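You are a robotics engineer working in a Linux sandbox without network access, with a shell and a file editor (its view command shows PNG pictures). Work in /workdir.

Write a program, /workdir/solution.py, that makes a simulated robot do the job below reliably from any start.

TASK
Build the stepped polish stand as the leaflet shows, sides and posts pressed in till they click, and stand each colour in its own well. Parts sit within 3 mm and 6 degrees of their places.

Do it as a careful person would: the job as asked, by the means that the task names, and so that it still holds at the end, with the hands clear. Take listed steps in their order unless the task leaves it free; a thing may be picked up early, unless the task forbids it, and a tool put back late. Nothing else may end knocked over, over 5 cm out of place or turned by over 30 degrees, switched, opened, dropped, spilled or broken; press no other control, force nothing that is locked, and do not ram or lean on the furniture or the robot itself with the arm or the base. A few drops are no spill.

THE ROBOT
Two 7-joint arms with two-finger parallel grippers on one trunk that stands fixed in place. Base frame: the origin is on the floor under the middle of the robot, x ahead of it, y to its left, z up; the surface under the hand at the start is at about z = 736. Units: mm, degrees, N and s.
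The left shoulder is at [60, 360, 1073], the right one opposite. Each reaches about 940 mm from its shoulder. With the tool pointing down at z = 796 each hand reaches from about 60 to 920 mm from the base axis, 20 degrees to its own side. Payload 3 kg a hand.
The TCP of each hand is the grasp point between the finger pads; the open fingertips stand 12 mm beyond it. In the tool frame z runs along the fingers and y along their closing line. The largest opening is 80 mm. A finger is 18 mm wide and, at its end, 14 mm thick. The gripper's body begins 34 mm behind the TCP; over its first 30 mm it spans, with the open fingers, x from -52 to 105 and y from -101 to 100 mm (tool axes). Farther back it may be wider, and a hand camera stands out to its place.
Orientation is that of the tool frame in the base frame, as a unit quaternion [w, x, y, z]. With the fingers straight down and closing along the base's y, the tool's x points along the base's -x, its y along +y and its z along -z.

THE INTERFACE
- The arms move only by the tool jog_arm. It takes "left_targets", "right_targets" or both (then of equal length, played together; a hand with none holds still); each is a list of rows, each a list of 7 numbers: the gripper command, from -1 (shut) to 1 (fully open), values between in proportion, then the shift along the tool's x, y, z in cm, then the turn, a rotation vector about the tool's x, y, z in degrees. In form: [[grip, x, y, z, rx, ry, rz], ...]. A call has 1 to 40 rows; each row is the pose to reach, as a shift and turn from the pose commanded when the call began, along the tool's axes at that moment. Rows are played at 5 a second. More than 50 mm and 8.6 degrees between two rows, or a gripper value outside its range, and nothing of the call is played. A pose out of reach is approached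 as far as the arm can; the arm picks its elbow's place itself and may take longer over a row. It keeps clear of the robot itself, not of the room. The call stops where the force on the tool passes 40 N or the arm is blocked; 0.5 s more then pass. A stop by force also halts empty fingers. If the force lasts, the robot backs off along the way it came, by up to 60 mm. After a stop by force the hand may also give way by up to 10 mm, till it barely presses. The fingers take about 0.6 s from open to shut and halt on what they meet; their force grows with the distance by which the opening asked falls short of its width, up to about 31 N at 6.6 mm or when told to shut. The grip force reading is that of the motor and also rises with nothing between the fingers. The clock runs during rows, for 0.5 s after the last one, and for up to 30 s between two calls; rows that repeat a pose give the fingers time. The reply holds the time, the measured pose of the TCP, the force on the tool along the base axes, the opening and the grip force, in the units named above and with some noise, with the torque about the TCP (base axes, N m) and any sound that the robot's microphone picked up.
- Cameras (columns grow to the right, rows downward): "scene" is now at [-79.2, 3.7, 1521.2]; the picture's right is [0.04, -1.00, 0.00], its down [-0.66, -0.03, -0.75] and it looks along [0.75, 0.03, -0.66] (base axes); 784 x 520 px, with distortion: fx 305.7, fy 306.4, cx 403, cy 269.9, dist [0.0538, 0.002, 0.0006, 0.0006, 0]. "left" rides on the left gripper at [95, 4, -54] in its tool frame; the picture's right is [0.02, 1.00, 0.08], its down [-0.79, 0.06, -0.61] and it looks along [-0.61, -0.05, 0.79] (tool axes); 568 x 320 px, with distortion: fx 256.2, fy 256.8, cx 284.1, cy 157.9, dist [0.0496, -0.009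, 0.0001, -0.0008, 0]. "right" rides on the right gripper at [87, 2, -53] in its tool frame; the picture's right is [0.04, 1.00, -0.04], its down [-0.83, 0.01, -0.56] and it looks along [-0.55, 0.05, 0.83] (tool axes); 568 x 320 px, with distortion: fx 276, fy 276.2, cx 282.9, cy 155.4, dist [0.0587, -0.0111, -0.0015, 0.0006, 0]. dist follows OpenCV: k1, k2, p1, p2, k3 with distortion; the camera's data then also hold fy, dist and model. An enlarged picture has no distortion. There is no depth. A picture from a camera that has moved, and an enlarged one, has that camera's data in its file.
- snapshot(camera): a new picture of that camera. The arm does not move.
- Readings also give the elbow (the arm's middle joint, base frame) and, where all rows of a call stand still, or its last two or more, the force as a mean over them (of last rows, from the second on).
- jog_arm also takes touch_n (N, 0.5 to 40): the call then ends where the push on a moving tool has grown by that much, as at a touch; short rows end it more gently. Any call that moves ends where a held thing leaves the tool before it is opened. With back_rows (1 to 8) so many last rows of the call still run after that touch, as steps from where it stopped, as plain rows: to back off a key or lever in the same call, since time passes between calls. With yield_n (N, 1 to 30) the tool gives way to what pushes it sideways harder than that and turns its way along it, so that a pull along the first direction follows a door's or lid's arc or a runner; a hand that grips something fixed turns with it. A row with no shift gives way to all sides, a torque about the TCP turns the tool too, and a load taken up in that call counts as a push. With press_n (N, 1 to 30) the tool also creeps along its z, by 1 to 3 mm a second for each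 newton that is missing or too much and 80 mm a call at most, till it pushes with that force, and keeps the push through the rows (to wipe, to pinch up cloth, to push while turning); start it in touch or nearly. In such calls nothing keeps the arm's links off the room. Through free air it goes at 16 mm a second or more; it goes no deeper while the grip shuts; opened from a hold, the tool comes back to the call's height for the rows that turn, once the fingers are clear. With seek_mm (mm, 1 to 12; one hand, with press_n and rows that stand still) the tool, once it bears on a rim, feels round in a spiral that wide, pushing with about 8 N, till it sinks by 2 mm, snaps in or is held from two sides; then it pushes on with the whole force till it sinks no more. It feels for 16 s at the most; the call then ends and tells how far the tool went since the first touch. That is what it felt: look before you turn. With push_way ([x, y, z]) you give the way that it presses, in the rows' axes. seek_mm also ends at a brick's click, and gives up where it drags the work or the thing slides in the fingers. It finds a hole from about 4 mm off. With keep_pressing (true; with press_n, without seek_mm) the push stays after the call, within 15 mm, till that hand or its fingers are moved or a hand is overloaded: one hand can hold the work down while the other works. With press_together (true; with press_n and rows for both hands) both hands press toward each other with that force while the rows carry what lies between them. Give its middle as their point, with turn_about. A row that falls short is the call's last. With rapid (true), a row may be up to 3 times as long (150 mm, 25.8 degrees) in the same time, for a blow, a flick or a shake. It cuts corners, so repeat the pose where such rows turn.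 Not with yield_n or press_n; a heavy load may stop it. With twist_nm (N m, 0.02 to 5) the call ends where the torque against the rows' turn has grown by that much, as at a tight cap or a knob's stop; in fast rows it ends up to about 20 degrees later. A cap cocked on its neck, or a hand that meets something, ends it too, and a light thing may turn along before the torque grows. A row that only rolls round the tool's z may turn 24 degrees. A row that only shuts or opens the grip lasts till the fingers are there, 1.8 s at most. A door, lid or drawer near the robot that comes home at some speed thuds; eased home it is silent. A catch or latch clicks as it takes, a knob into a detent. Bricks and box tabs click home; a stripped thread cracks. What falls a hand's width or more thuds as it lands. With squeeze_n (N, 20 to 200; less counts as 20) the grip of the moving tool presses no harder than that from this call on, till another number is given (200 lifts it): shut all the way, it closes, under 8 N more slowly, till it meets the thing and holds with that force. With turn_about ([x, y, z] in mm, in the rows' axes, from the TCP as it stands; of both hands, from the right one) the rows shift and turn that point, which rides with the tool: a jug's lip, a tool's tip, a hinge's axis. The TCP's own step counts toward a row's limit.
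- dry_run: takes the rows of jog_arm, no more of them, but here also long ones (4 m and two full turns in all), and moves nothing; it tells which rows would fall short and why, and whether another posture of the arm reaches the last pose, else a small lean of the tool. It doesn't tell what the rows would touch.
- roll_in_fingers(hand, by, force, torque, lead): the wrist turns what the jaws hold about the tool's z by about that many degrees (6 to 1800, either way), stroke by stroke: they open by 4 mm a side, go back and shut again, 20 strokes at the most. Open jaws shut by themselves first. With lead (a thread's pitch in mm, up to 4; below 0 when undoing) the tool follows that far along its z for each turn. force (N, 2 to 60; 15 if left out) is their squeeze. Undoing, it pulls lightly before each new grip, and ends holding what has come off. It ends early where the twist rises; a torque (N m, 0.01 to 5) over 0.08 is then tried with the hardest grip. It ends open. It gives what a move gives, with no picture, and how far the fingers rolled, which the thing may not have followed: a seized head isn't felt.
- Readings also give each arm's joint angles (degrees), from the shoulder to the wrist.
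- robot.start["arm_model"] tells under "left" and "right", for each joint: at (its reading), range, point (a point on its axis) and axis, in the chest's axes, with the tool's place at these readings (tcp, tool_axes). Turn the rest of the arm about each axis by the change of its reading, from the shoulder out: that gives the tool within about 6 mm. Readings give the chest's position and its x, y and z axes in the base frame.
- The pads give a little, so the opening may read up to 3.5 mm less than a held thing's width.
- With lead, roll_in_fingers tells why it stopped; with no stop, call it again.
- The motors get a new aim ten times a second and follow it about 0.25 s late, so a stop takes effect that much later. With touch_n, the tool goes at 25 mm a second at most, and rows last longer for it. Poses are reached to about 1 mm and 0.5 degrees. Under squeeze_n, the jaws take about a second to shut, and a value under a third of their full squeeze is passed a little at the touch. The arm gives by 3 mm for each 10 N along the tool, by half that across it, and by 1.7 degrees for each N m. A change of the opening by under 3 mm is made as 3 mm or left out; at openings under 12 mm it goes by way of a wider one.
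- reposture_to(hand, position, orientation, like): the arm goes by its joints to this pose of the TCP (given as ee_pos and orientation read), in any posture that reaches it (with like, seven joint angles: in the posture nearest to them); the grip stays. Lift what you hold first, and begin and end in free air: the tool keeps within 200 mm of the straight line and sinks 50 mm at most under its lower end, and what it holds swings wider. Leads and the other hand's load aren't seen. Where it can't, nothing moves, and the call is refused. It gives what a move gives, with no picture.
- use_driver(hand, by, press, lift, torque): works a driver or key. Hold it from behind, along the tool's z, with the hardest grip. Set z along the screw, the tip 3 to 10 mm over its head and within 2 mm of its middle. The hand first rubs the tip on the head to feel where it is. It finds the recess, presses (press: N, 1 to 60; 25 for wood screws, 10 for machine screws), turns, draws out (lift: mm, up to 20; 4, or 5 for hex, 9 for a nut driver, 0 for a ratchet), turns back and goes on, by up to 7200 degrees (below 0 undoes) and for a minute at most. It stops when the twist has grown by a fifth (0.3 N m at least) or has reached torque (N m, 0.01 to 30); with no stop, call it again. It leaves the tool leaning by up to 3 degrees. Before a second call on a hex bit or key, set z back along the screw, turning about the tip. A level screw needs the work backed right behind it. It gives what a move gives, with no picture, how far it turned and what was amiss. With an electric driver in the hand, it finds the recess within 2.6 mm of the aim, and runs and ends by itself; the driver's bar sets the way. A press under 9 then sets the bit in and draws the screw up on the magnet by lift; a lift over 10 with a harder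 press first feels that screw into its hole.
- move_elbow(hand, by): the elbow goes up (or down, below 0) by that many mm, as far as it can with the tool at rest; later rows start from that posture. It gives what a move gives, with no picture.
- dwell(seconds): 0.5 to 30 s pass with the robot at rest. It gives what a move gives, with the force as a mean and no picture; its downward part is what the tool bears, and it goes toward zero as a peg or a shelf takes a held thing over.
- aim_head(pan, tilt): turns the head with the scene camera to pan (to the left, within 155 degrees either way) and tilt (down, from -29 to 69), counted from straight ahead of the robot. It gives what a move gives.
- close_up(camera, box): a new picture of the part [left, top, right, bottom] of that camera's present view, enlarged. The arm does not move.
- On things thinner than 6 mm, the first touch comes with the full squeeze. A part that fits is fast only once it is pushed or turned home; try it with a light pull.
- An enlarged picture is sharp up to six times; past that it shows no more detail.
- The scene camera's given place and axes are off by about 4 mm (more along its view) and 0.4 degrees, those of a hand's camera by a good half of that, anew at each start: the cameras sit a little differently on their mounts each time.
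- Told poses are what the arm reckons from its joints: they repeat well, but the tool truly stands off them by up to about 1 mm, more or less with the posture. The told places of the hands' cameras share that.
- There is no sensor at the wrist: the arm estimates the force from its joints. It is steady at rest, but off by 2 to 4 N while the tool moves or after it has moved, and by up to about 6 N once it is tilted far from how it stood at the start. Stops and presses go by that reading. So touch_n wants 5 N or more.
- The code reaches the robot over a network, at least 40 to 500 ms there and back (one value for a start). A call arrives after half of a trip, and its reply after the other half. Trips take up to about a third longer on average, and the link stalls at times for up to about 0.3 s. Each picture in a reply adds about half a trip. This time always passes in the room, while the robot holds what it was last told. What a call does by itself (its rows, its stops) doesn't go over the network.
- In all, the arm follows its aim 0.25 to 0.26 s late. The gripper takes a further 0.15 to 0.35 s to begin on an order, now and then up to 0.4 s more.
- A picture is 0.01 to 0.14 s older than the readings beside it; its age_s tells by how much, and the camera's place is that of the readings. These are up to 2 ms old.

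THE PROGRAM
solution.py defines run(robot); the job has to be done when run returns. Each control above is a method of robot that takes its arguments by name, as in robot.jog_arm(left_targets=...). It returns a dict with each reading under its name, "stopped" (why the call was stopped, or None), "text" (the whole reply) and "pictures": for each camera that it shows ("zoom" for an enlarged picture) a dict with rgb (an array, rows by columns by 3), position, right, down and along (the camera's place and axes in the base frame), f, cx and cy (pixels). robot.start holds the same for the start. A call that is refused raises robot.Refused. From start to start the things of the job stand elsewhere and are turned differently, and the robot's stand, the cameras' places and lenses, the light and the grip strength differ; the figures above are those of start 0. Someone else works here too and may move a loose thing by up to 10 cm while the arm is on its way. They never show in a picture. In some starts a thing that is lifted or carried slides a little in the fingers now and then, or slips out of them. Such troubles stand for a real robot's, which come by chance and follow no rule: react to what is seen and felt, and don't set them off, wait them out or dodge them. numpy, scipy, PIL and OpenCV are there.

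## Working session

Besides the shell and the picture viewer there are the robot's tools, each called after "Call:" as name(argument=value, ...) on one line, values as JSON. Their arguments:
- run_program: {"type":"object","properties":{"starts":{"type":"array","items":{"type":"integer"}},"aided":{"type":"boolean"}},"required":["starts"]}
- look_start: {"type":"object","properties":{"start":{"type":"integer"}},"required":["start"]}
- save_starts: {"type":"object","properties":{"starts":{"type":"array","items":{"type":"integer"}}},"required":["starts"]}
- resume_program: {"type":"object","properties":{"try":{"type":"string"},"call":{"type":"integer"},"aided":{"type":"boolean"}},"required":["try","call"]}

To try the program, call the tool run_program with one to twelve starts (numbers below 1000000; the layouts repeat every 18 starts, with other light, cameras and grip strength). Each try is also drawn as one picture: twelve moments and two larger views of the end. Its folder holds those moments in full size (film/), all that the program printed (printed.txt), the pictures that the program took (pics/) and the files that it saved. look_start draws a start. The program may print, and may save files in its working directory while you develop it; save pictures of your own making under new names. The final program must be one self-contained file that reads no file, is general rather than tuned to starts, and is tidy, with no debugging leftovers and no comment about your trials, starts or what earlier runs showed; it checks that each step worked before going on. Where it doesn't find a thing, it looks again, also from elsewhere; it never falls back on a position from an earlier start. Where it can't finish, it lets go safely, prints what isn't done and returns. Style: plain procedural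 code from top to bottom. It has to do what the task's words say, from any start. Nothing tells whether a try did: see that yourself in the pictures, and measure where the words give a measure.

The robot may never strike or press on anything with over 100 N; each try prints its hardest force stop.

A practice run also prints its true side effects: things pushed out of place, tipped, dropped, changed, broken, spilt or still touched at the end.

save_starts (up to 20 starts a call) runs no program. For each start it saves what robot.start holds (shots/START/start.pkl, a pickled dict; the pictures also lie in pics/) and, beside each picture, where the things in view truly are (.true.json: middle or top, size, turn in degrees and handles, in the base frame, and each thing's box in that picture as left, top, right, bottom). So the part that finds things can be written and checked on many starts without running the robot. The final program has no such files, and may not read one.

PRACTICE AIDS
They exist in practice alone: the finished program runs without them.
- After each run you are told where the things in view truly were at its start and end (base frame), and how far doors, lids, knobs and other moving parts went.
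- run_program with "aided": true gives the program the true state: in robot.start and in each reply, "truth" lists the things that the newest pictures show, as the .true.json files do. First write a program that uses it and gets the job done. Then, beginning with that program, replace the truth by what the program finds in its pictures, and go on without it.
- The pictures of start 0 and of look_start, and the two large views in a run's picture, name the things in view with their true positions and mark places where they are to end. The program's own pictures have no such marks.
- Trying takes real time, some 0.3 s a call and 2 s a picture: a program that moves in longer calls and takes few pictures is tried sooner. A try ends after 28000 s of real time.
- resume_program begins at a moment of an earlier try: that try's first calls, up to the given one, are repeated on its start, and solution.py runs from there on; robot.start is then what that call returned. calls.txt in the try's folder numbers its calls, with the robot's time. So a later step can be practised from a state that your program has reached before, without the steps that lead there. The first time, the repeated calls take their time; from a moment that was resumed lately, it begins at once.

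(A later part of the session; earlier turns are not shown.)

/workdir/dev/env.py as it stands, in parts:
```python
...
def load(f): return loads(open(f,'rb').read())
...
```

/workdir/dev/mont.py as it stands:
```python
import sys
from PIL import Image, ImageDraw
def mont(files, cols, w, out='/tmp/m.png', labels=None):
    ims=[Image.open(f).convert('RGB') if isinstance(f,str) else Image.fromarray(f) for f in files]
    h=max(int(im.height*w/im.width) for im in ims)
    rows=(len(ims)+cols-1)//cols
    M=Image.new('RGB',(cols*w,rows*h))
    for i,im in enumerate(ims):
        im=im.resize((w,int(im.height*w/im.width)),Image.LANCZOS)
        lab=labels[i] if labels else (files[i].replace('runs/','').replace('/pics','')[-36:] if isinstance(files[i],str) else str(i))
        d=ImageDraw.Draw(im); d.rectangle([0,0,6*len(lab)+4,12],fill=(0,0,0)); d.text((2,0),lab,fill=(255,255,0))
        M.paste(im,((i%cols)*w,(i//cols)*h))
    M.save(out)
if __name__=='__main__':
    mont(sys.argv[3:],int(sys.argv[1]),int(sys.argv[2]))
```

```bash
cd /workdir/dev; cat src/e_plan.py src/f_work.py
```

```text
# ---------------------------------------------------------------- planning a transfer

DEPTH = {'side': 12, 'post': 12, 'sign': 16.5, 'ledge': 12, 'bottle': 10}  # from rim to seat
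SYMMETRY = {'side': 1, 'post': 2, 'sign': 1, 'ledge': 2, 'bottle': 24}
GIVE = {'side': 2.5, 'post': 4, 'sign': 4}  # half the angle by which a part can turn in its holder
LIFT = 26  # takes a part out of its holder


def grasp_choices(kind, tilt):
    """Where the fingers can close on a part, with the tool so much tilted about their line.

    Each is the TCP's place, the tool's yaw, the width held, the room that the open fingers
    need beside it, how poor a hold it is, and whether the part can be seated that way.
    """
    s, (sin, cos) = job.scale, (np.sin(np.radians(tilt)), np.cos(np.radians(tilt)))
    tips = 12 * cos + 9 * abs(sin)  # how far the fingers reach below the TCP
    if kind == 'side':
        return ([((0, 0, z * s), yaw, 9 * s, 8, cost, abs(tilt) <= 35)
                 for z, cost in ((47, 0), (52, 0.5)) for yaw in (0, 180)]
                + [((47 * s, y * np.sign(tilt * yaw), 79 * s), yaw, 47 * s, 6, 0.5 + y / 3, False)
                   for y in (0, 9)[:1 + (abs(tilt) >= 35)] for yaw in (90, -90)])
    if kind == 'post':
        return [((0, 0, z * s), yaw, 16 * s, 12, 0, abs(tilt) <= 40)
                for z in (158, 135) for yaw in (0, 90)]
    if kind == 'sign':
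        return [((0, y * s, (46 + 4 * (abs(y) > 90)) * s), yaw, 5 * s, 20, abs(y) / 50,
                 abs(tilt) <= 40 and abs(y) <= 90)
                for y in (-99, *range(-90, 91, 30), 99) for yaw in (90, 270)]
    if kind == 'bottle':
        return [((0, 0, CAP_TOP * s - 6), 0, 16.6 * s, 6, max(0, tilt) / 25, True)]
    across = [((0, y * s, tips + 1.5), 90, 44 * s, 8, abs(y) / 40, True)
              for y in (0, -30, 30, -60, 60, -102, 102)]
    web = 42 * s - 2 * np.sqrt((15.5 * s) ** 2 - 81)  # with a finger in each of two wells
    return across + [((8 * sin, 0, WELL_FLOOR * s + tips + 0.7), 0, web, 9, 1 + abs(tilt) / 15, True)
                     ] * (abs(tilt) <= 20)


def grasps_of(kind):
    """All the grasps that leave room between the part and the hand's body."""
    own, found = points_of(kind, np.eye(4)), []
    for hand, tilt in itertools.product(HANDS, range(-60, 61, 10 if kind == 'bottle' else 5)):
        for point, yaw, width, margin, cost, seats in grasp_choices(kind, tilt):
            T = shift(point) @ turn(Z, yaw) @ turn(Y, 180 + tilt)
            foot = inverse(T @ job.mount[hand])[:3, 3]
            seats = seats and (kind != 'post' or abs(foot[1] / foot[2]) < 0.48)
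            if gap_to(hand_boxes(hand, width)[6:], apply(inverse(T), own)) > 3:
                found.append(Record(hand=hand, T=T, width=width, opening=width + margin,
                                    cost=cost + (tilt / 45) ** 2, seats=seats))
    return found


def view_barred(grasp, T, cloud):
    """Whether something stands between the hand's camera and the part that it holds at that pose."""
    eye = (T @ grasp.T @ job.mount[grasp.hand])[:3, 3] + 20 * Z
    sight = T[:3, 3] + 40 * Z - eye
    shares = np.clip((cloud - eye) @ sight / (sight @ sight), 0, 0.75)
    return (((cloud - eye - shares[:, None] * sight) ** 2).sum(1) < 100).any()


def spins_of(kind, grasp, taking):
    """Turns that leave a part as it is or that the closing fingers may give it, with their costs."""
    axis = Z if kind == 'post' else np.cross(grasp.T[:3, 1], Z)
    pivot = shift(grasp.T[:3, 3] * (grasp.width > 20))  # along its rails the foot slides freely
    gives = range(-2, 3) if taking and kind in GIVE else [0]
    return [(turn(Z, 360 * k / SYMMETRY[kind]) @ pivot @ turn(axis, give * GIVE.get(kind, 0))
             @ inverse(pivot), 1.2 * abs(give)) for k in range(SYMMETRY[kind]) for give in gives]


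def holds_at(kind, T, cloud, grasps, taking=False):
    """For each of the grasps, the two easiest ways to hold a part at that pose."""
    table = {}
    for grasp in grasps:
        ways = []
        for spin, cost in spins_of(kind, grasp, taking):
            cost += grasp.cost / 2 + strain(grasp.hand, T @ spin @ grasp.T)
            room = cost < np.inf and clearance(grasp.hand, T @ spin @ grasp.T, grasp.opening, cloud)
            if room > 1:
                ways.append(Record(cost=cost + 5 / room + 2 * view_barred(grasp, T @ spin, cloud),
                                   spin=spin, opening=grasp.opening + np.clip(room - 3, 0, 3)))
        if ways:
            table[grasp] = sorted(ways, key=lambda way: way.cost)[:2]
    return table


def ways_to_take(part, cloud):
    if job.held:
        return {job.held: [Record(cost=0)]}
    return holds_at(part.kind, part.T, cloud, job.grasps[part.kind], True)


def ways_to_seat(slot, cloud, grasps):
    return holds_at(slot.kind, seat_of(slot), cloud, [grasp for grasp in grasps if grasp.seats])


def easiest(table, count=10):
    return sorted(table, key=lambda grasp: table[grasp][0].cost)[:count]


def transfers(part, takes, target, puts, slot=None, extra=0.0):
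    """The transfers of a part whose grasp suits both ends."""
    return [Record(part=part, grasp=grasp, take=take, put=put, slot=slot, target=target,
                   cost=take.cost + put.cost + extra)
            for grasp in takes if grasp in puts for take in takes[grasp] for put in puts[grasp]]


def direct(part, slot, cloud):
    takes = ways_to_take(part, cloud)
    return transfers(part, takes, seat_of(slot), ways_to_seat(slot, cloud, takes), slot)


def resting_places(kind, cloud):
    """Free, level places near the robot: on the base, or on the mat in front of the holders."""
    places = []
    for y, x, yaw in itertools.product((0, -45, 45, -90, 90, -160, 160, -240, 240),
                                       (-150, -130, -62, -20), range(0, 360 // SYMMETRY[kind], 30)):
        T = shift(x * job.scale, y * job.scale, 0) @ turn(Z, yaw)
        xs, ys, _ = points_of(kind, T).T / job.scale
        if max(-xs.min(), abs(ys).max()) < 88 and xs.max() < 60:
            T = job.base.T @ shift(BASE_TOP * job.scale * Z) @ T
        elif -164 < xs.min() and xs.max() < 20:
            T = job.mat @ T
        else:
            continue
        if gap_to(boxes_of(kind), apply(inverse(T), cloud[cloud[:, 2] > T[2, 3] + 2])) > 7:
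            places.append(T)
    return places


def detours(part, slot, later):
    """Transfers of a part to a place from which it can be seated among the later obstacles."""
    cloud, found = obstacles(part), []
    takes, seats = ways_to_take(part, cloud), ways_to_seat(slot, later, job.grasps[part.kind])
    for count in (10, 100) if takes and seats else ():
        for T in resting_places(part.kind, later):
            puts = holds_at(part.kind, T, cloud, easiest(takes, count))
            retakes = puts and holds_at(part.kind, T, later, easiest(seats, count))
            if retakes:
                onward = min(plan.cost for plan in transfers(part, retakes, None, seats))
                found += transfers(part, takes, T, puts, extra=onward)
        if len(found) > 20:
            break
    return found


def set_downs(part):
    """Transfers of a part to any place where it can stand."""
    cloud = obstacles(part)
    takes = ways_to_take(part, cloud)
    return [plan for T in resting_places(part.kind, cloud)
            for plan in transfers(part, takes, T, holds_at(part.kind, T, cloud, easiest(takes)))]


def standoff(hand, T, opening, cloud, own):
    """The shift that takes the open hand from a grasp straight out into the clear; or None."""
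    both, back, best = np.vstack([cloud, own]), -T[:3, 2], (0.5, None)
    for way in (back, unit(back + Z), Z, unit(back * (1, 1, 0.4))):
        way = unit(way - (way @ T[:3, 1]) * T[:3, 1])
        for distance in (40, 55, 75):
            out = shift(distance * way) @ T
            if spare_reach(hand, out) > 3 and clearance(hand, out, opening, own) > 12:
                rooms = [clearance(hand, P, opening, both) for P in between(T, out, 5, 5)]
                merit = min(rooms) * (1 + min(rooms[-1], 12) / 12)
                if merit > 1.15 * best[0]:
                    best = merit, shift(distance * way)
                break
    return best[1]


def hover_over(kind, target, tool):
    """Where the tool holds a part, over its place and a little aside, while both are looked at."""
    inward = tool[:3, 1] * np.sign(tool[:3, 1] @ (job.base.T - target)[:3, 3])
    aside = {'side': 22 * inward, 'post': 22 * inward, 'sign': -12 * target[:3, 0],
             'ledge': -5 * target[:3, 0], 'bottle': 0}[kind]
    return shift((DEPTH[kind] + 10) * Z + aside) @ tool


def workable(plan):
    """Complete a transfer with its ways in and out; False if the hand can't go all the way."""
    part, grasp, hand = plan.part, plan.grasp, plan.grasp.hand
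    cloud, last = obstacles(part), plan.target @ plan.put.spin @ grasp.T
    hover = hover_over(part.kind, plan.target, last)
    first = lifted = job.aim[hand]
    if not job.held:
        first = part.T @ plan.take.spin @ grasp.T
        lifted = shift(LIFT * Z) @ first
    if any(spare_reach(hand, T) < 2 or clearance(hand, T, grasp.width, cloud) < 0.5
           for T in between(first, lifted, 9, 5) + between(last, hover, 8, 5)):
        return False
    plan.way_out = standoff(hand, last, plan.put.opening, cloud, points_of(part.kind, plan.target))
    come = [[]]
    if not job.held:
        plan.way_in = standoff(hand, first, plan.take.opening, cloud, points_of(part.kind, part.T))
        come = plan.way_in is not None and route(hand, job.aim[hand], plan.way_in @ first,
                                                 plan.take.opening, obstacles())
    if plan.way_out is None or not come:
        return False
    carry = route(hand, lifted, hover, grasp.width, cloud, (part.kind, inverse(grasp.T)))
    if not carry:
        return False
    park(OTHER[hand])
    return in_reach(hand, sum(come, []) + [first, lifted] + sum(carry, []) + [last, plan.way_out @ last])


def choose(plans):
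    plans = sorted(plans, key=lambda plan: plan.cost + 2 * plan.part.tried.count(plan.grasp))
    return next((plan for plan in plans[:20] + plans[20:200:6] if workable(plan)), None)


def next_transfer():
    """What to move next: a part into a place of the present step or, failing that, nearer."""
    sides, posts, (sign,), ledges = job.steps[:4]
    if len(stand()) == 1 and not job.held:
        for part in parts_for(sign):  # the sides and posts may bar the way to it
            later = np.vstack([obstacles(part)] + [points_of(slot.kind, seat_of(slot))
                                                   for slot in sides + posts])
            if not any(plan.cost < 6 for plan in direct(part, sign, later)):
                plan = choose(detours(part, sign, later))
                if plan:
                    return plan
    step = next(filter(empty, job.steps))
    for search, slot in itertools.product((direct, detours), empty(step)[:1 if step is ledges else None]):
        parts = [part for part in parts_for(slot) if not job.held or part is job.held.part]
        plan = choose(sum((search(part, slot, obstacles(part)) for part in parts), []))
        if plan:
            return plan
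    plan = job.held and choose(set_downs(job.held.part))
    if not plan:
        raise Setback('no way was found to fetch the ' + empty(step)[0].name)
    return plan


# ---------------------------------------------------------------- moving a part

CLICKS = ('side', 'post')
PROBES = 20
PROBE_SPACING = {'side': (0.3, 0.45, 0), 'post': (0.45, 0.45, 0), 'sign': (0.9, 0, 0),
                 'ledge': (0.9, 0.7, 0), 'bottle': (0.8, 0.8, 0)}


def steer(hand, goal, point, **options):
    """Go slowly to a pose, and correct by the readings until a point that rides along is there."""
    move(hand, goal, 5, **options)
    for _ in range(3):
        off = point - apply(tool_pose(hand) @ inverse(goal), point)
        note('steer', off)
        if max(abs(off) * (1, 1, 0.4)) < 0.3:
            break
        move(hand, shift(np.maximum(0.75 * off, (-9, -9, -1))) @ job.aim[hand], **options)


def lower(hand, by, pace):
    """Lower the hand's aim by so much; gives how far the hand stays behind."""
    height = tool_pose(hand)[2, 3]
    move(hand, shift(-by * Z) @ job.aim[hand], pace)
    note('lower', by, 'lag', tool_pose(hand)[2, 3] - height + by, job.reply[hand + '_force'], [l for l in job.reply['text'].split('\n') if 'heard' in l])
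    return tool_pose(hand)[2, 3] - height + by


def take_hold(plan):
    part, grasp, hand = plan.part, plan.grasp, plan.grasp.hand
    expected, grip = part.T, plan.take.spin @ grasp.T
    part.tried.append(grasp)
    travel(hand, plan.way_in @ expected @ grip, plan.take.opening)
    view = snapshot(hand)
    for other in loose():
        if apart(other.T, expected)[0] < 170 and is_gone(other, [view]):
            raise Setback('a %s is no longer where it was' % other.kind)
    score = refit([part], [view], 0.3)
    note('pick look', score, step_between(expected, part.T))
    if score < 0.45 or apart(expected, part.T)[0] > 6:
        raise Setback('the %s does not stand as expected' % part.kind)
    goal = part.T @ grip
    job.way_back = hand, plan.way_in @ goal, plan.take.opening
    move(hand, plan.way_in @ goal)
    steer(hand, goal, goal[:3, 3], touch_n=9)
    set_fingers(hand, 0)
    slack = step_between(goal, tool_pose(hand)) * (1, 0, 1, 0, 1, 0)  # the jaws centre the rest
    note('gap', finger_gap(hand), grasp.width, 'slack', slack, job.reply[hand + '_force'])
    job.held = Record(**dict(vars(grasp), part=part, T=grasp.T @ from_step(slack)))
    feel_grip()


def look_in_hand(view):
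    """See how the held part lies in the fingers; it may have slid or turned between them."""
    held, part, tool = job.held, job.held.part, tool_pose(job.held.hand)
    expected = part.T
    fit([part], [view], tool, (0.5, 0.3, 0.5, 0.15, 0.5, 0.15), (2, 1.2, 0.8, 0.8))
    hits, shown = edges_confirmed([part], [view], tool[:3, 1])
    results = [(hits - 0.4 * shown + 3, part.T)]
    note('in hand', hits / (shown + 0.1), shown)
    slips = grid(np.arange(-14, 15, 2), [0], np.arange(-14, 15, 2), [0], np.arange(-20, 21, 2), [0])
    poses = tool @ np.array([from_step(slip) for slip in slips]) @ inverse(held.T)
    for part.T in best_poses(part.kind, poses, view, 2, 6):
        fit([part], [view], tool, (2, 0.3, 2, 0.15, 2, 0.15))
        hits, shown = edges_confirmed([part], [view], tool[:3, 1])
        if hits > 0.55 * shown + 2:
            results.append((hits - (0.5 + 0.01 * apart(expected, part.T)[1]) * shown, part.T))
    part.T = max(results, key=lambda result: result[0])[1]
    note('   slip', np.array([r[0] for r in results]), step_between(tool, part.T @ held.T), 'foot', step_between(expected, part.T)[:3])
    held.T = inverse(part.T) @ tool
    if max(apart(expected, part.T)) > 4:
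        raise Setback('the %s has slipped in the fingers' % part.kind)


def look_at_stand(view):
    """Bring the stand's pose up to date, as this hand sees it, and the calibration with it."""
    known = job.base.T
    score = refit(stand(), [view], 0.3)
    if score < 0.45:
        raise Setback('the stand is no longer where it was')
    moved = step_between(known, job.base.T)
    carry_along(stand(), known @ from_step(moved * (abs(moved) > (1.2, 1.2, 9, 9, 9, 0.35))))
    job.doubt[:6, :6] += np.diag(np.square([0.3, 0.3, 0, 0, 0, 0.06]) + moved ** 2 / 2)
    sight = Record(parts=stand(), view=view, shift=np.zeros(3), spread=[0.01, 0.01, 0.2])
    adjust(stand(), [sight])
    note('stand', score, moved[[0, 1, 2, 5]], step_between(job.mat, job.base.T)[[0, 1, 2, 5]], job.offset[view.camera], job.scale * 100)


def settle(by):
    """Lower the held part by about so much, until it rests on something."""
    hand = job.held.hand
    lag = lower(hand, by + 2, 2)
    for _ in range(8):
        if lag > 1.5:
            lower(hand, 0.6 - lag, 3)
            return
        lag = max(lag, 0) + lower(hand, 2.5, 1)
    raise Setback('the %s finds nothing to rest on' % job.held.part.kind)


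def goes_in(hand, tool, foot):
    """Try the held part in its place, from a pose that has its foot just over the rim.

    A side is tipped so that its front corner goes in first, well inside the groove. That corner
    is drawn to the groove's end before the side is levelled.
    """
    part, entry = job.held.part, tool
    if part.kind == 'side':
        corner = foot @ shift(-70.3 * job.scale, 0, 0)
        entry = corner @ shift(3, 0, 0) @ turn(Y, -2.5) @ inverse(corner) @ tool
        foot = corner
    steer(hand, entry, foot[:3, 3])
    lag = lower(hand, 5.5, 1)
    if lag < 1.5 and part.kind == 'side':
        overdrawn = shift(-1.7 * foot[:3, 0])
        level = job.aim[hand] @ inverse(entry) @ tool
        move(hand, overdrawn @ shift(-3 * foot[:3, 0]) @ job.aim[hand], 1.5)
        note('slid', job.reply[hand + '_force'], step_between(foot, part.T))
        play(hand, between(job.aim[hand], overdrawn @ level, 1, 0.5) + [level])
        lag = tool_pose(hand)[2, 3] - tool[2, 3] + 5.5
        note('level', lag, job.reply[hand + '_force'], step_between(foot, part.T))
    return lag < 1.5 and lag + lower(hand, 3.5, 1.5) < 2.5


def thread_in(target):
    """Feel the held part past the rim of its place with light touches, and take it to the seat."""
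    hand, part, seated = job.held.hand, job.held.part, target @ job.held.T
    rim = depth = DEPTH[part.kind] * job.scale
    move(hand, shift((rim + 6) * Z) @ seated, 6)
    for k in range(PROBES):
        spiral = turn(Z, 137.5 * k)[:3, 0] * PROBE_SPACING[part.kind] * k ** 0.5
        above = shift(target[:3, :3] @ spiral + (rim + 2) * Z)
        entered = goes_in(hand, above @ seated, above @ target)
        note('probe', k, step_between(target, job.held.part.T))
        if entered:
            note('IN', part.kind, k)
            settle(depth - 7)
            return
        rim = max(depth, part.T[2, 3] - target[2, 3]) if part.kind != 'side' else depth
        lower(hand, job.aim[hand][2, 3] - seated[2, 3] - rim - 5, 3)
    raise Setback('the %s does not go in' % part.kind)


def press_home():
    """Press harder by stages, giving way sideways, until the part clicks; then ease off."""
    hand = job.held.hand
    seated, at_rest = job.aim[hand], np.array(job.reply[hand + '_force'])
    for by in (5, 4, 3, 3, 3, 3, 2, 2, 2):
        force = job.reply[hand + '_force'] - at_rest
        if job.clicked or force[2] > 31:
            break
        move(hand, shift(0.15 * force[0], 0.15 * force[1], -by) @ job.aim[hand], 2)
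        note('press', job.reply[hand + '_force'] - at_rest, job.clicked)
    move(hand, seated, 4)
    if not job.clicked:
        raise Setback('the %s did not click' % job.held.part.kind)


def let_go(plan):
    hand = plan.grasp.hand
    job.held, job.way_back = None, (hand, plan.way_out @ job.aim[hand], plan.put.opening)
    back_off()


def place(plan):
    part, slot, held, hand = plan.part, plan.slot, job.held, plan.grasp.hand
    target, spin = plan.target, plan.put.spin
    travel(hand, hover_over(part.kind, target, target @ spin @ held.T))
    view = snapshot(hand)
    look_in_hand(view)
    if slot:
        look_at_stand(view)
        if slot.on:
            before = slot.on.part.T
            score = fit([slot.on.part], [view], slot.on.part.T, (0.3, 0.3, 0, 0, 0, 0.2), (1.2, 0.8))
            note('ledge', score, step_between(before, slot.on.part.T))
        target = seat_of(slot)
    job.way_back = hand, shift(LIFT * Z) @ target @ spin @ held.T, plan.put.opening
    if slot:
        held.seats = False  # should this fail, the part is set down and taken anew
        job.clicked = False
        thread_in(target @ spin)
        if part.kind in CLICKS:
            press_home()
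    else:
        steer(hand, shift(2 * Z) @ target @ spin @ held.T, target[:3, 3] + 2 * Z)
        settle(2)
    part.T = target
    let_go(plan)
    if slot:
        check_seat(part, slot, snapshot(hand))


def check_seat(part, slot, view):
    part.placed, slot.part = True, part
    look_at_stand(view)
    seated = is_seated(slot, view)
    part.T = seat_of(slot)
    if not seated:
        raise Setback('the %s does not look seated' % slot.name)


def back_off():
    """Draw a hand that is among the parts back into the clear."""
    if job.way_back:
        (hand, goal, opening), job.way_back = job.way_back, None
        if not job.held:
            set_fingers(hand, opening)
        move(hand, goal, 6)


def transfer(plan):
    g = plan.grasp
    note('PLAN', plan.slot.name if plan.slot else 'stage ' + plan.part.kind, g.hand, 'cost', plan.cost, 'at', g.T[:3, 3], 'tilt', np.degrees(np.arcsin(g.T[2, 0])), 'w', g.width)
    if not job.held:
        take_hold(plan)
        move(plan.grasp.hand, shift(LIFT * Z) @ job.aim[plan.grasp.hand], 5)
        job.way_back = None
    place(plan)


# ---------------------------------------------------------------- the job

SETBACKS = 7  # without any progress


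def raise_hands():
    back_off()
    for hand in HANDS:
        if job.grasps and job.aim[hand][2, 3] < job.floor + 240:
            travel(hand, drawn_in(hand, shift(0, 0, job.floor + 250 - job.aim[hand][2, 3]) @ job.aim[hand], 60))


def take_stock():
    """Survey the table, and slide the sign along in its forks until it is seen in the middle."""
    (slot,) = job.steps[2]
    for allowed in (1.2, 1.6, 2, 2.4):
        survey()
        off = step_between(slot.part.T, seat_of(slot))[1] if slot.part and not job.held else 0
        if abs(off) < allowed:
            return
        plan = choose(direct(slot.part, slot, obstacles(slot.part)))
        note('SLIDE', off, plan and plan.cost)
        if plan:
            take_hold(plan)
            goal = shift(off * job.base.T[:3, 1]) @ tool_pose(plan.grasp.hand)
            steer(plan.grasp.hand, goal, goal[:3, 3])
            let_go(plan)
    raise Setback('the sign is not in the middle')


def build():
    """Take stock and go on from there, until a last look shows every part in its place."""
    raise_hands()
    if job.grasps is None:
        get_bearings()
        note('scale', job.scale * 100)
    take_stock()
    while empty(job.slots):
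        if any(slot.on and slot.colour is None for slot in job.slots):
            look_at_leaflet()
        plan = next_transfer()
        transfer(plan)
        if plan.slot in job.steps[2] or not empty(job.slots):
            take_stock()
    park_both()


def give_up():
    """Set down what is held and take the hands away, as far as that can be done."""
    def set_down():
        plan = job.held and choose(set_downs(job.held.part))
        if plan:
            transfer(plan)

    for action in (raise_hands, set_down, raise_hands, park_both):
        try:
            action()
        except (Setback, job.robot.Refused) as setback:
            print('While letting go:', setback)


def run(robot):
    begin(robot)
    setbacks = []  # how many places were empty at each
    while True:
        try:
            build()
            return
        except (Setback, robot.Refused) as setback:
            note('SETBACK', setback)
            setbacks.append(len(empty(job.slots)))
            if setbacks.count(setbacks[-1]) >= SETBACKS:
                print('Stopped:', setback)
                break
    give_up()
    for slot in empty(job.slots):
        print('Not done: the ' + slot.name)
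```

```bash
cd /workdir/dev; ls ../runs | tail -12; cat brief.py; cat exp024.py; cat build.py; cat debug.py
```

```text
020_start7
021_start4
021_start6
021_start8
022_start28
022_start78
023_start25
023_start30
024_start21
024_start22
024_start26
024_start32
import sys,re,glob
for d in sorted(sum((glob.glob('/workdir/runs/'+a) for a in sys.argv[1:]),[]),key=lambda d:(d.split('_start')[0],int(d.split('start')[-1]))):
    t=open(d+'/printed.txt').read(); L=t.split('\n')
    def mn(k): 
        v=[float(x) for x in re.findall(r'\] '+k+r' ([\d.]+)',t)]; return f'{k} {min(v):.2f}' if v else ''
    print('==',d.split('/')[-1],'probes',' '.join(a[:2]+b for a,b in re.findall(r'IN (\w+) (\d+)',t)),'|',*[mn(k) for k in ('pick look','in hand','stand','after')],'|',*re.findall(r'cpu \d+',t))
    plan=''; last=None
    for i,l in enumerate(L):
        if 'PLAN' in l: plan=l.split('PLAN')[1].split(' cost')[0]
        if any(k in l for k in ('SETBACK','LOST','HEARD','Error','missing {\'')):
            if l.split(']')[-1]!=last: print('   ',l[:150],'<',plan)
            last=l.split(']')[-1]
    n=[l for l in L if l.startswith('Not done')]
    if n: print('   ',len(n),n[0][:150])
def build():
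    raise_hands()
    if job.grasps is None:
        get_bearings()
        survey()
        job.rng = np.random.default_rng(int(job.base.T[0, 3] * 100))
        job.todo = [['bottle', 'post', 'ledge', 'bottle'], ['sign', 'bottle', 'bottle', 'bottle']][int(job.rng.integers(2))]
    while len(stand()) < 3:
        transfer(next_transfer())
    while job.todo:
        kind = job.todo.pop(0)
        slot = job.rng.choice([s for s in job.slots if s.kind == kind][:1 if kind == 'ledge' else None])
        if slot.on:
            slot = Record(**dict(vars(slot), offset=slot.offset + slot.on.offset, on=None))
        for part in job.rng.permutation(loose([kind])):
            plan = choose(direct(part, slot, obstacles(part)))
            if plan:
                break
        else:
            continue
        hand = plan.grasp.hand
        take_hold(plan)
        move(hand, shift(LIFT * Z) @ job.aim[hand], 5)
        job.way_back = None
        legs = route(hand, job.aim[hand], hover_over(kind, plan.target, plan.target @ plan.put.spin @ job.held.T), finger_gap(hand), obstacles(part), (kind, inverse(job.held.T)))
        poses = [job.aim[hand]]
        for T in sum(legs, []):
            poses += between(poses[-1], T, 32, 8)
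        play(hand, poses[1:int(len(poses) * job.rng.uniform(0.2, 0.85))])
        note('DROP', kind, step_between(job.mat, part.T)[:3])
        job.held = None
        job.parts.remove(part)
        set_fingers(hand, 70)
        job.reply = job.robot.dwell(seconds=3)
        look_from_head()
    for hand in HANDS:
        look_at(hand, on_mat(-40, 130 * OWN_SIDE[hand]), 60, 260)
    park_both()
    snapshot('scene')
import glob,sys,pickle,base64,zlib
def source(): return ''.join(open(f).read() for f in sorted(glob.glob('/workdir/dev/src/*.py')))
if __name__=='__main__':
    s=source()
    for a in sys.argv[1:]:
        if a.startswith('state='):
            d,n=a[6:].split(':'); L,S=pickle.load(open(f'/workdir/runs/{d}/log.pkl','rb')); k=max(k for k in S if k<=int(n))
            s+=f'''

def restore_state(robot):
    import pickle, base64, zlib, io
    class U(pickle.Unpickler):
        def find_class(s, m, n): return Record if n == 'SimpleNamespace' else super().find_class(m, n)
    vars(job).update(U(io.BytesIO(zlib.decompress(base64.b64decode({base64.b64encode(zlib.compress(S[k]))!r})))).load())
    job.robot = robot; job.reply = robot.dwell(seconds=0.5); job.aim = {{h: tool_pose(h) for h in HANDS}}
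    job.grasps = {{kind: grasps_of(kind) for kind in KIT}}
'''
        else: s+='\n\n'+open(f'/workdir/dev/{a}.py').read()
    open('/workdir/solution.py','w').write(s); print(len(s.split('\n')),'lines')
import pickle, time as _time, traceback
np.set_printoptions(precision=2, suppress=True, linewidth=200)
import types
Record.__reduce__ = lambda s: (types.SimpleNamespace, (), vars(s))
_LOG = []; _SNAP = {}
class _Spy:
    def __init__(s, robot): s._r = robot; s.start = robot.start; s.Refused = robot.Refused; s._keep('start', {}, robot.start)
    def _keep(s, name, kw, r):
        r = dict(r); r['pictures'] = {c: {k: v for k, v in p.items() if k != 'rgb'} for c, p in r.get('pictures', {}).items()}
        _LOG.append((name, kw, r))
    def __getattr__(s, name):
        def call(**kw):
            if name in ('snapshot', 'close_up'): _snap()
            r = getattr(s._r, name)(**kw); s._keep(name, kw, r); return r
        return call
def _snap():
    _SNAP[len(_LOG)] = pickle.dumps({k: (Record(**dict(vars(v), rgb=None, image=None, edge_distance=None)) if k == 'wide' else v) for k, v in vars(job).items() if k not in ('robot', 'reply', 'grasps')})
def note(*a): print('[%d %.0fs]' % (len(_LOG) - 1, job.reply['time_s']), *[np.round(x, 2) if isinstance(x, (float, np.ndarray, np.floating)) else x for x in a])
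_run = run
def run(robot):
    t = _time.process_time()
    try: _run(_Spy(robot))
    except Exception: print(traceback.format_exc())
    finally:
        pickle.dump((_LOG, _SNAP), open('log.pkl', 'wb')); print('cpu', round(_time.process_time() - t)); print(' ' * 3000)
```

```bash
cd /workdir/runs; for r in 024_start22 024_start32; do echo "== $r"; grep -v '^\s*$' $r/printed.txt | cut -c1-200 | tail -45; done
```

```text
== 024_start22
[81 201s] stand 0.96 [ 0.48  0.09 -0.44  0.1 ] [ 0.11 -0.17 -0.63  0.03] [-0.21 -0.03  0.24] 94.38
[83 205s] steer [ 0.61 -0.39 -0.22]
[84 206s] steer [-0.49  0.02 -0.47]
[85 206s] steer [-0.59 -0.18  0.73]
[87 209s] lower 5.5 lag 0.2 [0.2, 0.0, -0.4] []
[88 211s] slid [2.8, 0.0, -1.2] [66.   -0.44 -2.68  0.06 -2.73  0.12]
[89 213s] level -0.29 [-1.2, 0.2, -1.3] [65.37 -0.42 -5.79  0.11 -0.18  0.15]
[90 214s] lower 3.5 lag 0.0 [-0.8, 0.2, -1.2] []
[90 214s] probe 0 [-0.66 -0.57  4.03  0.   -0.2   0.13]
[90 214s] IN side 0
[91 216s] lower 6.33 lag 3.83 [-2.5, -0.3, 4.3] []
[92 217s] lower -3.23 lag -3.13 [-1.3, 1.6, 0.2] []
[93 218s] press [-3.5 -2.3  7.8] False
[94 219s] press [-5.7 -2.5 14.3] False
[95 221s] press [-3.2 -1.4 16.8] True
[99 226s] stand 0.96 [-0.24 -0.07  0.09  0.17] [-0.1  -0.21 -0.58  0.16] [-0.2  -0.04  0.24] 94.39
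[99 226s] after 0.91 [-0.03  0.06  0.18  0.05  0.13 -0.17] right left side
[99 226s] SETBACK no way was found to fetch the right side
[100 229s] SETBACK no way was found to fetch the right side
[100 229s] SETBACK no way was found to fetch the right side
[100 229s] SETBACK no way was found to fetch the right side
[100 229s] SETBACK no way was found to fetch the right side
[100 229s] SETBACK no way was found to fetch the right side
[100 229s] SETBACK no way was found to fetch the right side
Stopped: no way was found to fetch the right side
Not done: the right side
Not done: the left post
Not done: the right post
Not done: the sign
Not done: the bottom ledge
Not done: the middle ledge
Not done: the top ledge
Not done: the bottle 1 of the top ledge
Not done: the bottle 2 of the top ledge
Not done: the bottle 3 of the top ledge
Not done: the bottle 4 of the top ledge
Not done: the bottle 1 of the middle ledge
Not done: the bottle 2 of the middle ledge
Not done: the bottle 3 of the middle ledge
Not done: the bottle 4 of the middle ledge
Not done: the bottle 1 of the bottom ledge
Not done: the bottle 2 of the bottom ledge
Not done: the bottle 3 of the bottom ledge
Not done: the bottle 4 of the bottom ledge
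cpu 69
== 024_start32
[77 172s] steer [-0.1   0.08  0.31]
[78 174s] gap 44.7 44.8 slack [-0.21  0.    0.23 -0.   -0.06  0.  ] [-1.2, -1.1, 1.1]
[81 180s] in hand 0.91 119.8
[81 180s]    slip [63.63 47.85 48.29 48.01  7.63] [ 0.12  0.28 -0.37 -0.03  0.13 -0.05] foot [-0.35 -0.04  0.4 ]
[82 182s] steer [0.54 0.88 0.03]
[83 183s] steer [-0.46  0.28  0.03]
[84 184s] steer [-0.26 -0.82  0.43]
[86 185s] lower 4 lag 1.4 [-0.9, 0.5, 3.4] []
[87 187s] lower 2.5 lag 2.5 [-2.6, 1.7, 10.7] []
[88 188s] lower -3.3 lag -3.3 [1.5, -0.7, 3.5] []
[91 191s] PLAN right side left cost 0.96 at [ 0.   0.  44.8] tilt 5.0 w 8.58
[93 197s] pick look 0.85 [ 0.57  1.1   0.05  0.    0.   -0.34]
[95 201s] steer [ 0.3   0.34 -0.03]
[96 202s] steer [ 0.2   0.34 -0.23]
[97 203s] steer [-0.1  -0.36  0.87]
[99 204s] gap 8.5 8.58 slack [-0.08  0.   -0.74 -0.   -0.11  0.  ] [-0.8, -0.1, 0.6]
[100 206s] LOST 0.0 8.58
[100 206s] SETBACK the side is not in the fingers
[103 211s] SETBACK no way was found to fetch the right side
[103 211s] SETBACK no way was found to fetch the right side
[103 211s] SETBACK no way was found to fetch the right side
[103 211s] SETBACK no way was found to fetch the right side
[103 211s] SETBACK no way was found to fetch the right side
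[103 211s] SETBACK no way was found to fetch the right side
Stopped: no way was found to fetch the right side
Not done: the right side
Not done: the left post
Not done: the right post
Not done: the sign
Not done: the bottom ledge
Not done: the middle ledge
Not done: the top ledge
Not done: the bottle 1 of the top ledge
Not done: the bottle 2 of the top ledge
Not done: the bottle 3 of the top ledge
Not done: the bottle 4 of the top ledge
Not done: the bottle 1 of the middle ledge
Not done: the bottle 2 of the middle ledge
Not done: the bottle 3 of the middle ledge
Not done: the bottle 4 of the middle ledge
Not done: the bottle 1 of the bottom ledge
Not done: the bottle 2 of the bottom ledge
Not done: the bottle 3 of the bottom ledge
Not done: the bottle 4 of the bottom ledge
cpu 70
```

```bash
cd /workdir/runs; for r in 024_start22 024_start32; do echo "== $r"; grep -v '^\s*$' $r/printed.txt | grep -E 'PLAN|missing|SETBACK|LOST|weak|follow|scale|HEARD' | cut -c1-200 | uniq | head -14; done; cd ../dev; cat env.py show.py; python3 - <<'E'
import pickle
L,S=pickle.load(open('/workdir/runs/024_start32/log.pkl','rb'))
for i in (99,100,101): print(i,L[i][0],str(L[i][1])[:200],'\n',L[i][2]['text'][:900])
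E
```

```text
== 024_start22
[23 59s] missing {}
[25 92s] PLAN stage sign left cost 4.59 at [ 0.    0.   43.36] tilt -10.0 w 4.71
[43 128s] PLAN left side right cost 2.08 at [ 0.    0.   49.01] tilt 10.0 w 8.48
[53 144s] LOST 0.0 8.48
[53 144s] SETBACK the side is not in the fingers
[55 146s] PLAN stage side right cost 1.48 at [44.3   0.   74.46] tilt -0.0 w 44.3
[70 178s] PLAN left side right cost 0.57 at [ 0.   0.  44.3] tilt 10.0 w 8.48
[99 226s] SETBACK no way was found to fetch the right side
[100 229s] SETBACK no way was found to fetch the right side
== 024_start32
[23 56s] missing {}
[25 89s] PLAN stage side left cost 1.91 at [44.8   0.   75.29] tilt 20.0 w 44.8
[45 120s] PLAN left side left cost 0.46 at [ 0.   0.  44.8] tilt 5.0 w 8.58
[73 162s] PLAN stage side left cost 3.23 at [44.8   0.   75.29] tilt 40.0 w 44.8
[91 191s] PLAN right side left cost 0.96 at [ 0.   0.  44.8] tilt 5.0 w 8.58
[100 206s] LOST 0.0 8.58
[100 206s] SETBACK the side is not in the fingers
[103 211s] SETBACK no way was found to fetch the right side
import sys,pickle,time; sys.path.insert(0,'/workdir/dev')
from build import source
open('/tmp/sol.py','w').write(source())
exec(compile(source(),'/tmp/sol.py','exec'),globals())
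from mont import mont
np.set_printoptions(precision=2,suppress=True,linewidth=200)
def note(*a): print(*[np.round(x,2) if isinstance(x,(float,np.ndarray,np.floating)) else x for x in a])
import io
class _U(pickle.Unpickler):
    def find_class(s,m,n): return Record if n=='SimpleNamespace' else super().find_class(m,n)
def loads(b): return _U(io.BytesIO(b)).load()
def load(f): return loads(open(f,'rb').read())
def draw(view,parts=None,k=1):
    im=cv2.resize(np.clip(view.rgb,0,255).astype(np.uint8),None,fx=k,fy=k,interpolation=cv2.INTER_CUBIC)
    for p in parts or job.parts:
        pts,ac,off,px=measure(p,view,.8); ok=abs(np.nan_to_num(off,nan=9))<np.hypot(.8*px,.4)
        for u,o in zip(project(view,pts),ok): cv2.circle(im,tuple(int(v) for v in np.rint(((u+.5)*k-.5)*8)),10,(0,255,0) if o else (0,80,255),-1,cv2.LINE_AA,3)
    return im
def xya(T): return np.r_[T[:3,3],bearing(T[:3,0])]
import glob
from PIL import Image
class Log:
    "a logged run: Log(dir).view(i) gives the view of the i-th picture call"
    def __init__(s,d):
        d='/workdir/runs/'+d; s.L,s.S=load(d+'/log.pkl'); s.files=[f for f in sorted(glob.glob(d+'/pics/*.png')) if '/000_' not in f]
        s.pics=[i for i,l in enumerate(s.L) if i and l[2].get('pictures')]; s.d=d
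        s.files.sort(key=lambda f:int(f.split('/')[-1].split('_')[0]))
        s.start=s.L[0][2]; s.Refused=Exception
    def reply(s,n): return next(l[2] for l in s.L[n::-1] if 'left_ee_pos' in l[2])
    def restore(s,i):
        import io
        n=s.pics[i]; job.offset={c:np.zeros(3) for c in CAMERAS}; vars(job).update(loads(s.S[n])); job.reply=s.reply(n)
    def view(s,i):
        n=s.pics[i]; job.reply=s.reply(n); name,kw,r=s.L[n]
        p=dict(next(iter(r['pictures'].values()))); p['rgb']=np.array(Image.open(s.files[i]).convert('RGB'))
        return make_view(kw['camera'],p)
from env import *
# usage: show.py run cols k call...   draws the state after the picture was used
G=Log(sys.argv[1]); cols=int(sys.argv[2]); k=float(sys.argv[3]); ims=[]
for n in map(int,sys.argv[4:]):
    i=G.pics.index(n); G.restore(i); v=G.view(i); im=draw(v,None,k); cv2.putText(im,str(n),(5,20),0,.7,(255,255,0),2); ims.append(im)
h=max(i.shape[0] for i in ims); w=max(i.shape[1] for i in ims); R=-(-len(ims)//cols); M=np.zeros((R*h,cols*w,3),np.uint8)
for j,im in enumerate(ims): M[j//cols*h:j//cols*h+im.shape[0],j%cols*w:j%cols*w+im.shape[1]]=im
Image.fromarray(M).save('/tmp/m.png')
99 jog_arm {'left_targets': [[-1.0, 0.0, 0.0, -1.1368683772161604e-14, -4.0371887960246143e-17, 1.0753672251924585e-15, 1.0236252934370243e-15]]} 
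 time_s: 204.5
left_ee_pos: [701.2, 135.5, 809.1]
left_orientation: [-0.042, 0.144, 0.989, 0.008]
left_force: [-0.8, -0.1, 0.6]
left_mean force: [-0.91, 0.05, 0.74]
left_moment: [0.09, 0.07, 0.03]
left_finger_gap: 8.5
left_finger_force: 44.2
left_joint angles: [28.6, 45.5, -11.0, 90.5, 10.5, 49.9, -3.2]
left_elbow: [315.1, 238.8, 1237.1]
right_ee_pos: [546.2, -300.5, 1062.9]
right_orientation: [-0.001, -0.063, 0.998, 0.0]
right_force: [0.8, -0.3, -0.1]
right_mean force: [0.74, -0.35, -0.17]
right_moment: [0.16, 0.25, -0.13]
right_finger_gap: 80.0
right_finger_force: 0.0
right_joint angles: [27.7, -9.8, -20.0, 130.4, -3.9, 59.0, 2.8]
right_elbow: [93.0, -375.0, 1398.1]
left joints allow a turn about the tool's z of: [230.0, -140.0]
chest position: [0.2, -0.2, 1073.3]
chest axes: [[1.0, 0.0, 0.0], [0.0, 1.0, 0.0], [0.0, 0.0, 1.0]]
head pan, tilt: [17.0, 52.9]
100 jog_arm {'left_targets': [[-1.0, 0.037767382729816744, 3.1292762514567583e-08, -0.43168437842887214, -4.0371887960246143e-17, 1.0753672251924585e-15, 1.0236252934370243e-15], [-1.0, 0.07553476545964485, 6.258 
 time_s: 206.3
left_ee_pos: [701.0, 135.8, 835.1]
left_orientation: [-0.041, 0.143, 0.989, 0.008]
left_force: [-0.1, -0.1, 0.0]
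left_moment: [0.19, 0.05, 0.05]
left_finger_gap: 0.0
left_finger_force: 0.0
left_joint angles: [28.8, 42.7, -11.4, 91.1, 9.9, 52.0, -2.9]
left_elbow: [308.0, 242.1, 1249.9]
right_ee_pos: [546.2, -300.5, 1062.8]
right_orientation: [-0.001, -0.063, 0.998, 0.0]
right_force: [0.7, -0.2, -0.2]
right_moment: [0.17, 0.23, -0.13]
right_finger_gap: 80.0
right_finger_force: 0.1
right_joint angles: [27.7, -9.8, -20.0, 130.4, -3.9, 59.0, 2.8]
right_elbow: [93.0, -375.0, 1398.1]
left joints allow a turn about the tool's z of: [230.0, -140.0]
chest position: [0.2, -0.2, 1073.3]
chest axes: [[1.0, 0.0, 0.0], [0.0, 1.0, 0.0], [0.0, 0.0, 1.0]]
head pan, tilt: [17.0, 52.9]
101 jog_arm {'left_targets': [[-0.5105544048466597, 1.1368683772161604e-14, 5.684341886080802e-15, 0.0, -4.0371887960246143e-17, 1.0753672251924585e-15, 1.0236252934370243e-15]]} 
 time_s: 207.5
left_ee_pos: [701.2, 135.8, 835.1]
left_orientation: [-0.045, 0.143, 0.989, 0.006]
left_force: [0.2, 0.3, -0.2]
left_mean force: [0.16, 0.16, -0.16]
left_moment: [-0.09, 0.26, -0.12]
left_finger_gap: 19.9
left_finger_force: 0.2
left_joint angles: [28.5, 42.9, -11.2, 90.6, 10.1, 52.6, -3.1]
left_elbow: [308.9, 243.3, 1248.9]
right_ee_pos: [546.2, -300.5, 1062.9]
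right_orientation: [-0.001, -0.063, 0.998, 0.0]
right_force: [0.6, -0.3, -0.2]
right_mean force: [0.74, -0.35, -0.21]
right_moment: [0.17, 0.22, -0.12]
right_finger_gap: 80.0
right_finger_force: 0.0
right_joint angles: [27.7, -9.8, -20.0, 130.4, -3.9, 59.0, 2.8]
right_elbow: [93.0, -375.0, 1398.1]
left joints allow a turn about the tool's z of: [230.0, -140.0]
chest position: [0.2, -0.2, 1073.3]
chest axes: [[1.0, 0.0, 0.0], [0.0, 1.0, 0.0], [0.0, 0.0, 1.0]]
head pan, tilt: [17.0, 52.9]
```

```bash
cd /workdir/runs; for r in 024_start21 024_start26; do echo "== $r"; grep -v '^\s*$' $r/printed.txt | grep -E 'PLAN|missing|SETBACK|LOST|weak|follow|scale|HEARD|DROP|slid|level|IN |press|stand ' | cut -c1-170 | uniq | head -50; done; ls 024_start32 024_start32/film
```

```text
== 024_start21
[18 44s] stand from head 0.99 [ 0.03  0.   -0.   -0.    0.   -0.01]
[23 54s] missing {}
[24 54s] PLAN right side right cost 5.71 at [ 0.    0.   51.86] tilt 5.0 w 8.98
[34 108s] stand 0.96 [-0.6   0.06 -0.24  0.03] [-0.36  0.03 -0.17 -0.01] [ 0.07 -0.3  -0.03] 99.76
[41 116s] slid [4.1, -2.1, 1.4] [68.85 -0.07 -2.48  0.09 -2.59  0.07]
[42 118s] level -0.81 [1.1, -1.6, -0.1] [69.64 -0.29 -6.31  0.05 -0.06  0.07]
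[43 119s] IN side 0
[46 122s] press [-4.1 -1.7  8.1] False
[47 124s] press [-4.8 -3.5 14.4] True
[51 128s] stand 0.88 [ 0.57 -0.26  0.08 -0.01] [ 0.08 -0.12 -0.27 -0.  ] [ 0.07 -0.33 -0.01] 99.79
[52 128s] PLAN left side right cost 5.29 at [ 0.    0.   51.86] tilt -10.0 w 8.98
[60 145s] stand 0.95 [ 0.33 -0.01  0.22 -0.  ] [ 0.27 -0.12 -0.15 -0.03] [ 0.05 -0.33 -0.03] 99.78
[65 151s] slid [3.1, 0.0, -0.9] [69.75 -0.35 -2.58  0.05 -2.58 -0.2 ]
[66 153s] level -0.85 [0.1, -1.0, 0.9] [69.68 -0.24 -6.35 -0.12  0.07  0.13]
[67 154s] IN side 0
[70 158s] press [-2.2 -2.4  7.3] False
[71 159s] press [-4.6 -3.2 13.1] False
[72 160s] press [-4.7 -4.6 16.6] True
[76 165s] stand 0.91 [-0.44  0.08  0.01  0.15] [ 0.02 -0.07 -0.14  0.09] [ 0.05 -0.32 -0.03] 99.78
[88 184s] DROP sign [ 94.36 267.4   96.27]
[89 186s] HEARD heard: thud
[103 206s] DROP bottle [ -45.26 -256.02   95.81]
[104 207s] HEARD heard: thud
[120 230s] DROP bottle [ -78.07 -112.84   94.97]
[138 257s] DROP bottle [ -78.36 -133.1    95.82]
[139 258s] HEARD heard: thud
== 024_start26
[18 46s] stand from head 0.99 [-0.08  0.01  0.    0.   -0.    0.01]
[23 56s] missing {}
[25 90s] PLAN left side left cost 3.65 at [ 0.    0.   48.43] tilt 5.0 w 8.38
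[36 109s] stand 0.91 [-0.66  0.13  0.49  0.04] [-0.58  0.07  0.78  0.03] [ 0.19  0.18 -0.07] 93.01
[43 117s] slid [0.4, 0.7, 1.2] [64.75 -0.15 -2.01 -0.16 -2.87  0.09]
[44 119s] level 0.4 [-1.9, -1.0, -0.4] [64.39  0.27 -5.1   0.05  0.05  0.15]
[45 120s] IN side 0
[48 124s] press [-3.1 -0.2  9.4] False
[49 125s] press [-5.5 -0.3 16.8] True
[53 129s] stand 0.94 [0.07 0.51 0.1  0.08] [-0.55  0.51  0.79  0.07] [ 0.18  0.2  -0.08] 93.01
[54 129s] PLAN right side left cost 1.98 at [ 0.    0.   48.43] tilt 5.0 w 8.38
[62 145s] stand 0.96 [-0.02  0.05 -0.24  0.11] [-0.56  0.54  0.64  0.13] [ 0.17  0.21 -0.06] 93.01
[69 154s] slid [1.4, 1.2, -0.1] [64.52  0.2  -2.85 -0.4  -2.72  0.24]
[70 156s] level -0.72 [-3.2, -1.4, 0.2] [64.81 -0.06 -6.22  0.31  0.18 -0.02]
[71 157s] IN side 0
[74 160s] press [-3.6  1.2  8.7] False
[75 161s] press [-5.8  0.4 16.9] False
[76 162s] press [-4.1  1.8 21.1] True
[80 167s] stand 0.92 [-0.06  0.1  -0.14 -0.  ] [-0.58  0.55  0.66  0.13] [ 0.16  0.19 -0.07] 92.99
[91 183s] DROP sign [ 84.39 225.91 105.26]
[105 206s] DROP bottle [ -16.1  -137.64  100.67]
[122 234s] DROP bottle [ -81.72 -198.9    95.21]
[131 252s]    weak bottle [658.99 161.75 741.76] 0.23 [0. 0. 0.]
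[131 252s] SETBACK a bottle is no longer where it was
024_start32:
calls.txt
film
film.png
log.pkl
pics
printed.txt
solution.py

024_start32/film:
00_0s.png
01_14s.png
02_32s.png
03_45s.png
04_89s.png
05_101s.png
06_122s.png
07_141s.png
08_157s.png
09_180s.png
10_201s.png
11_215s.png
```

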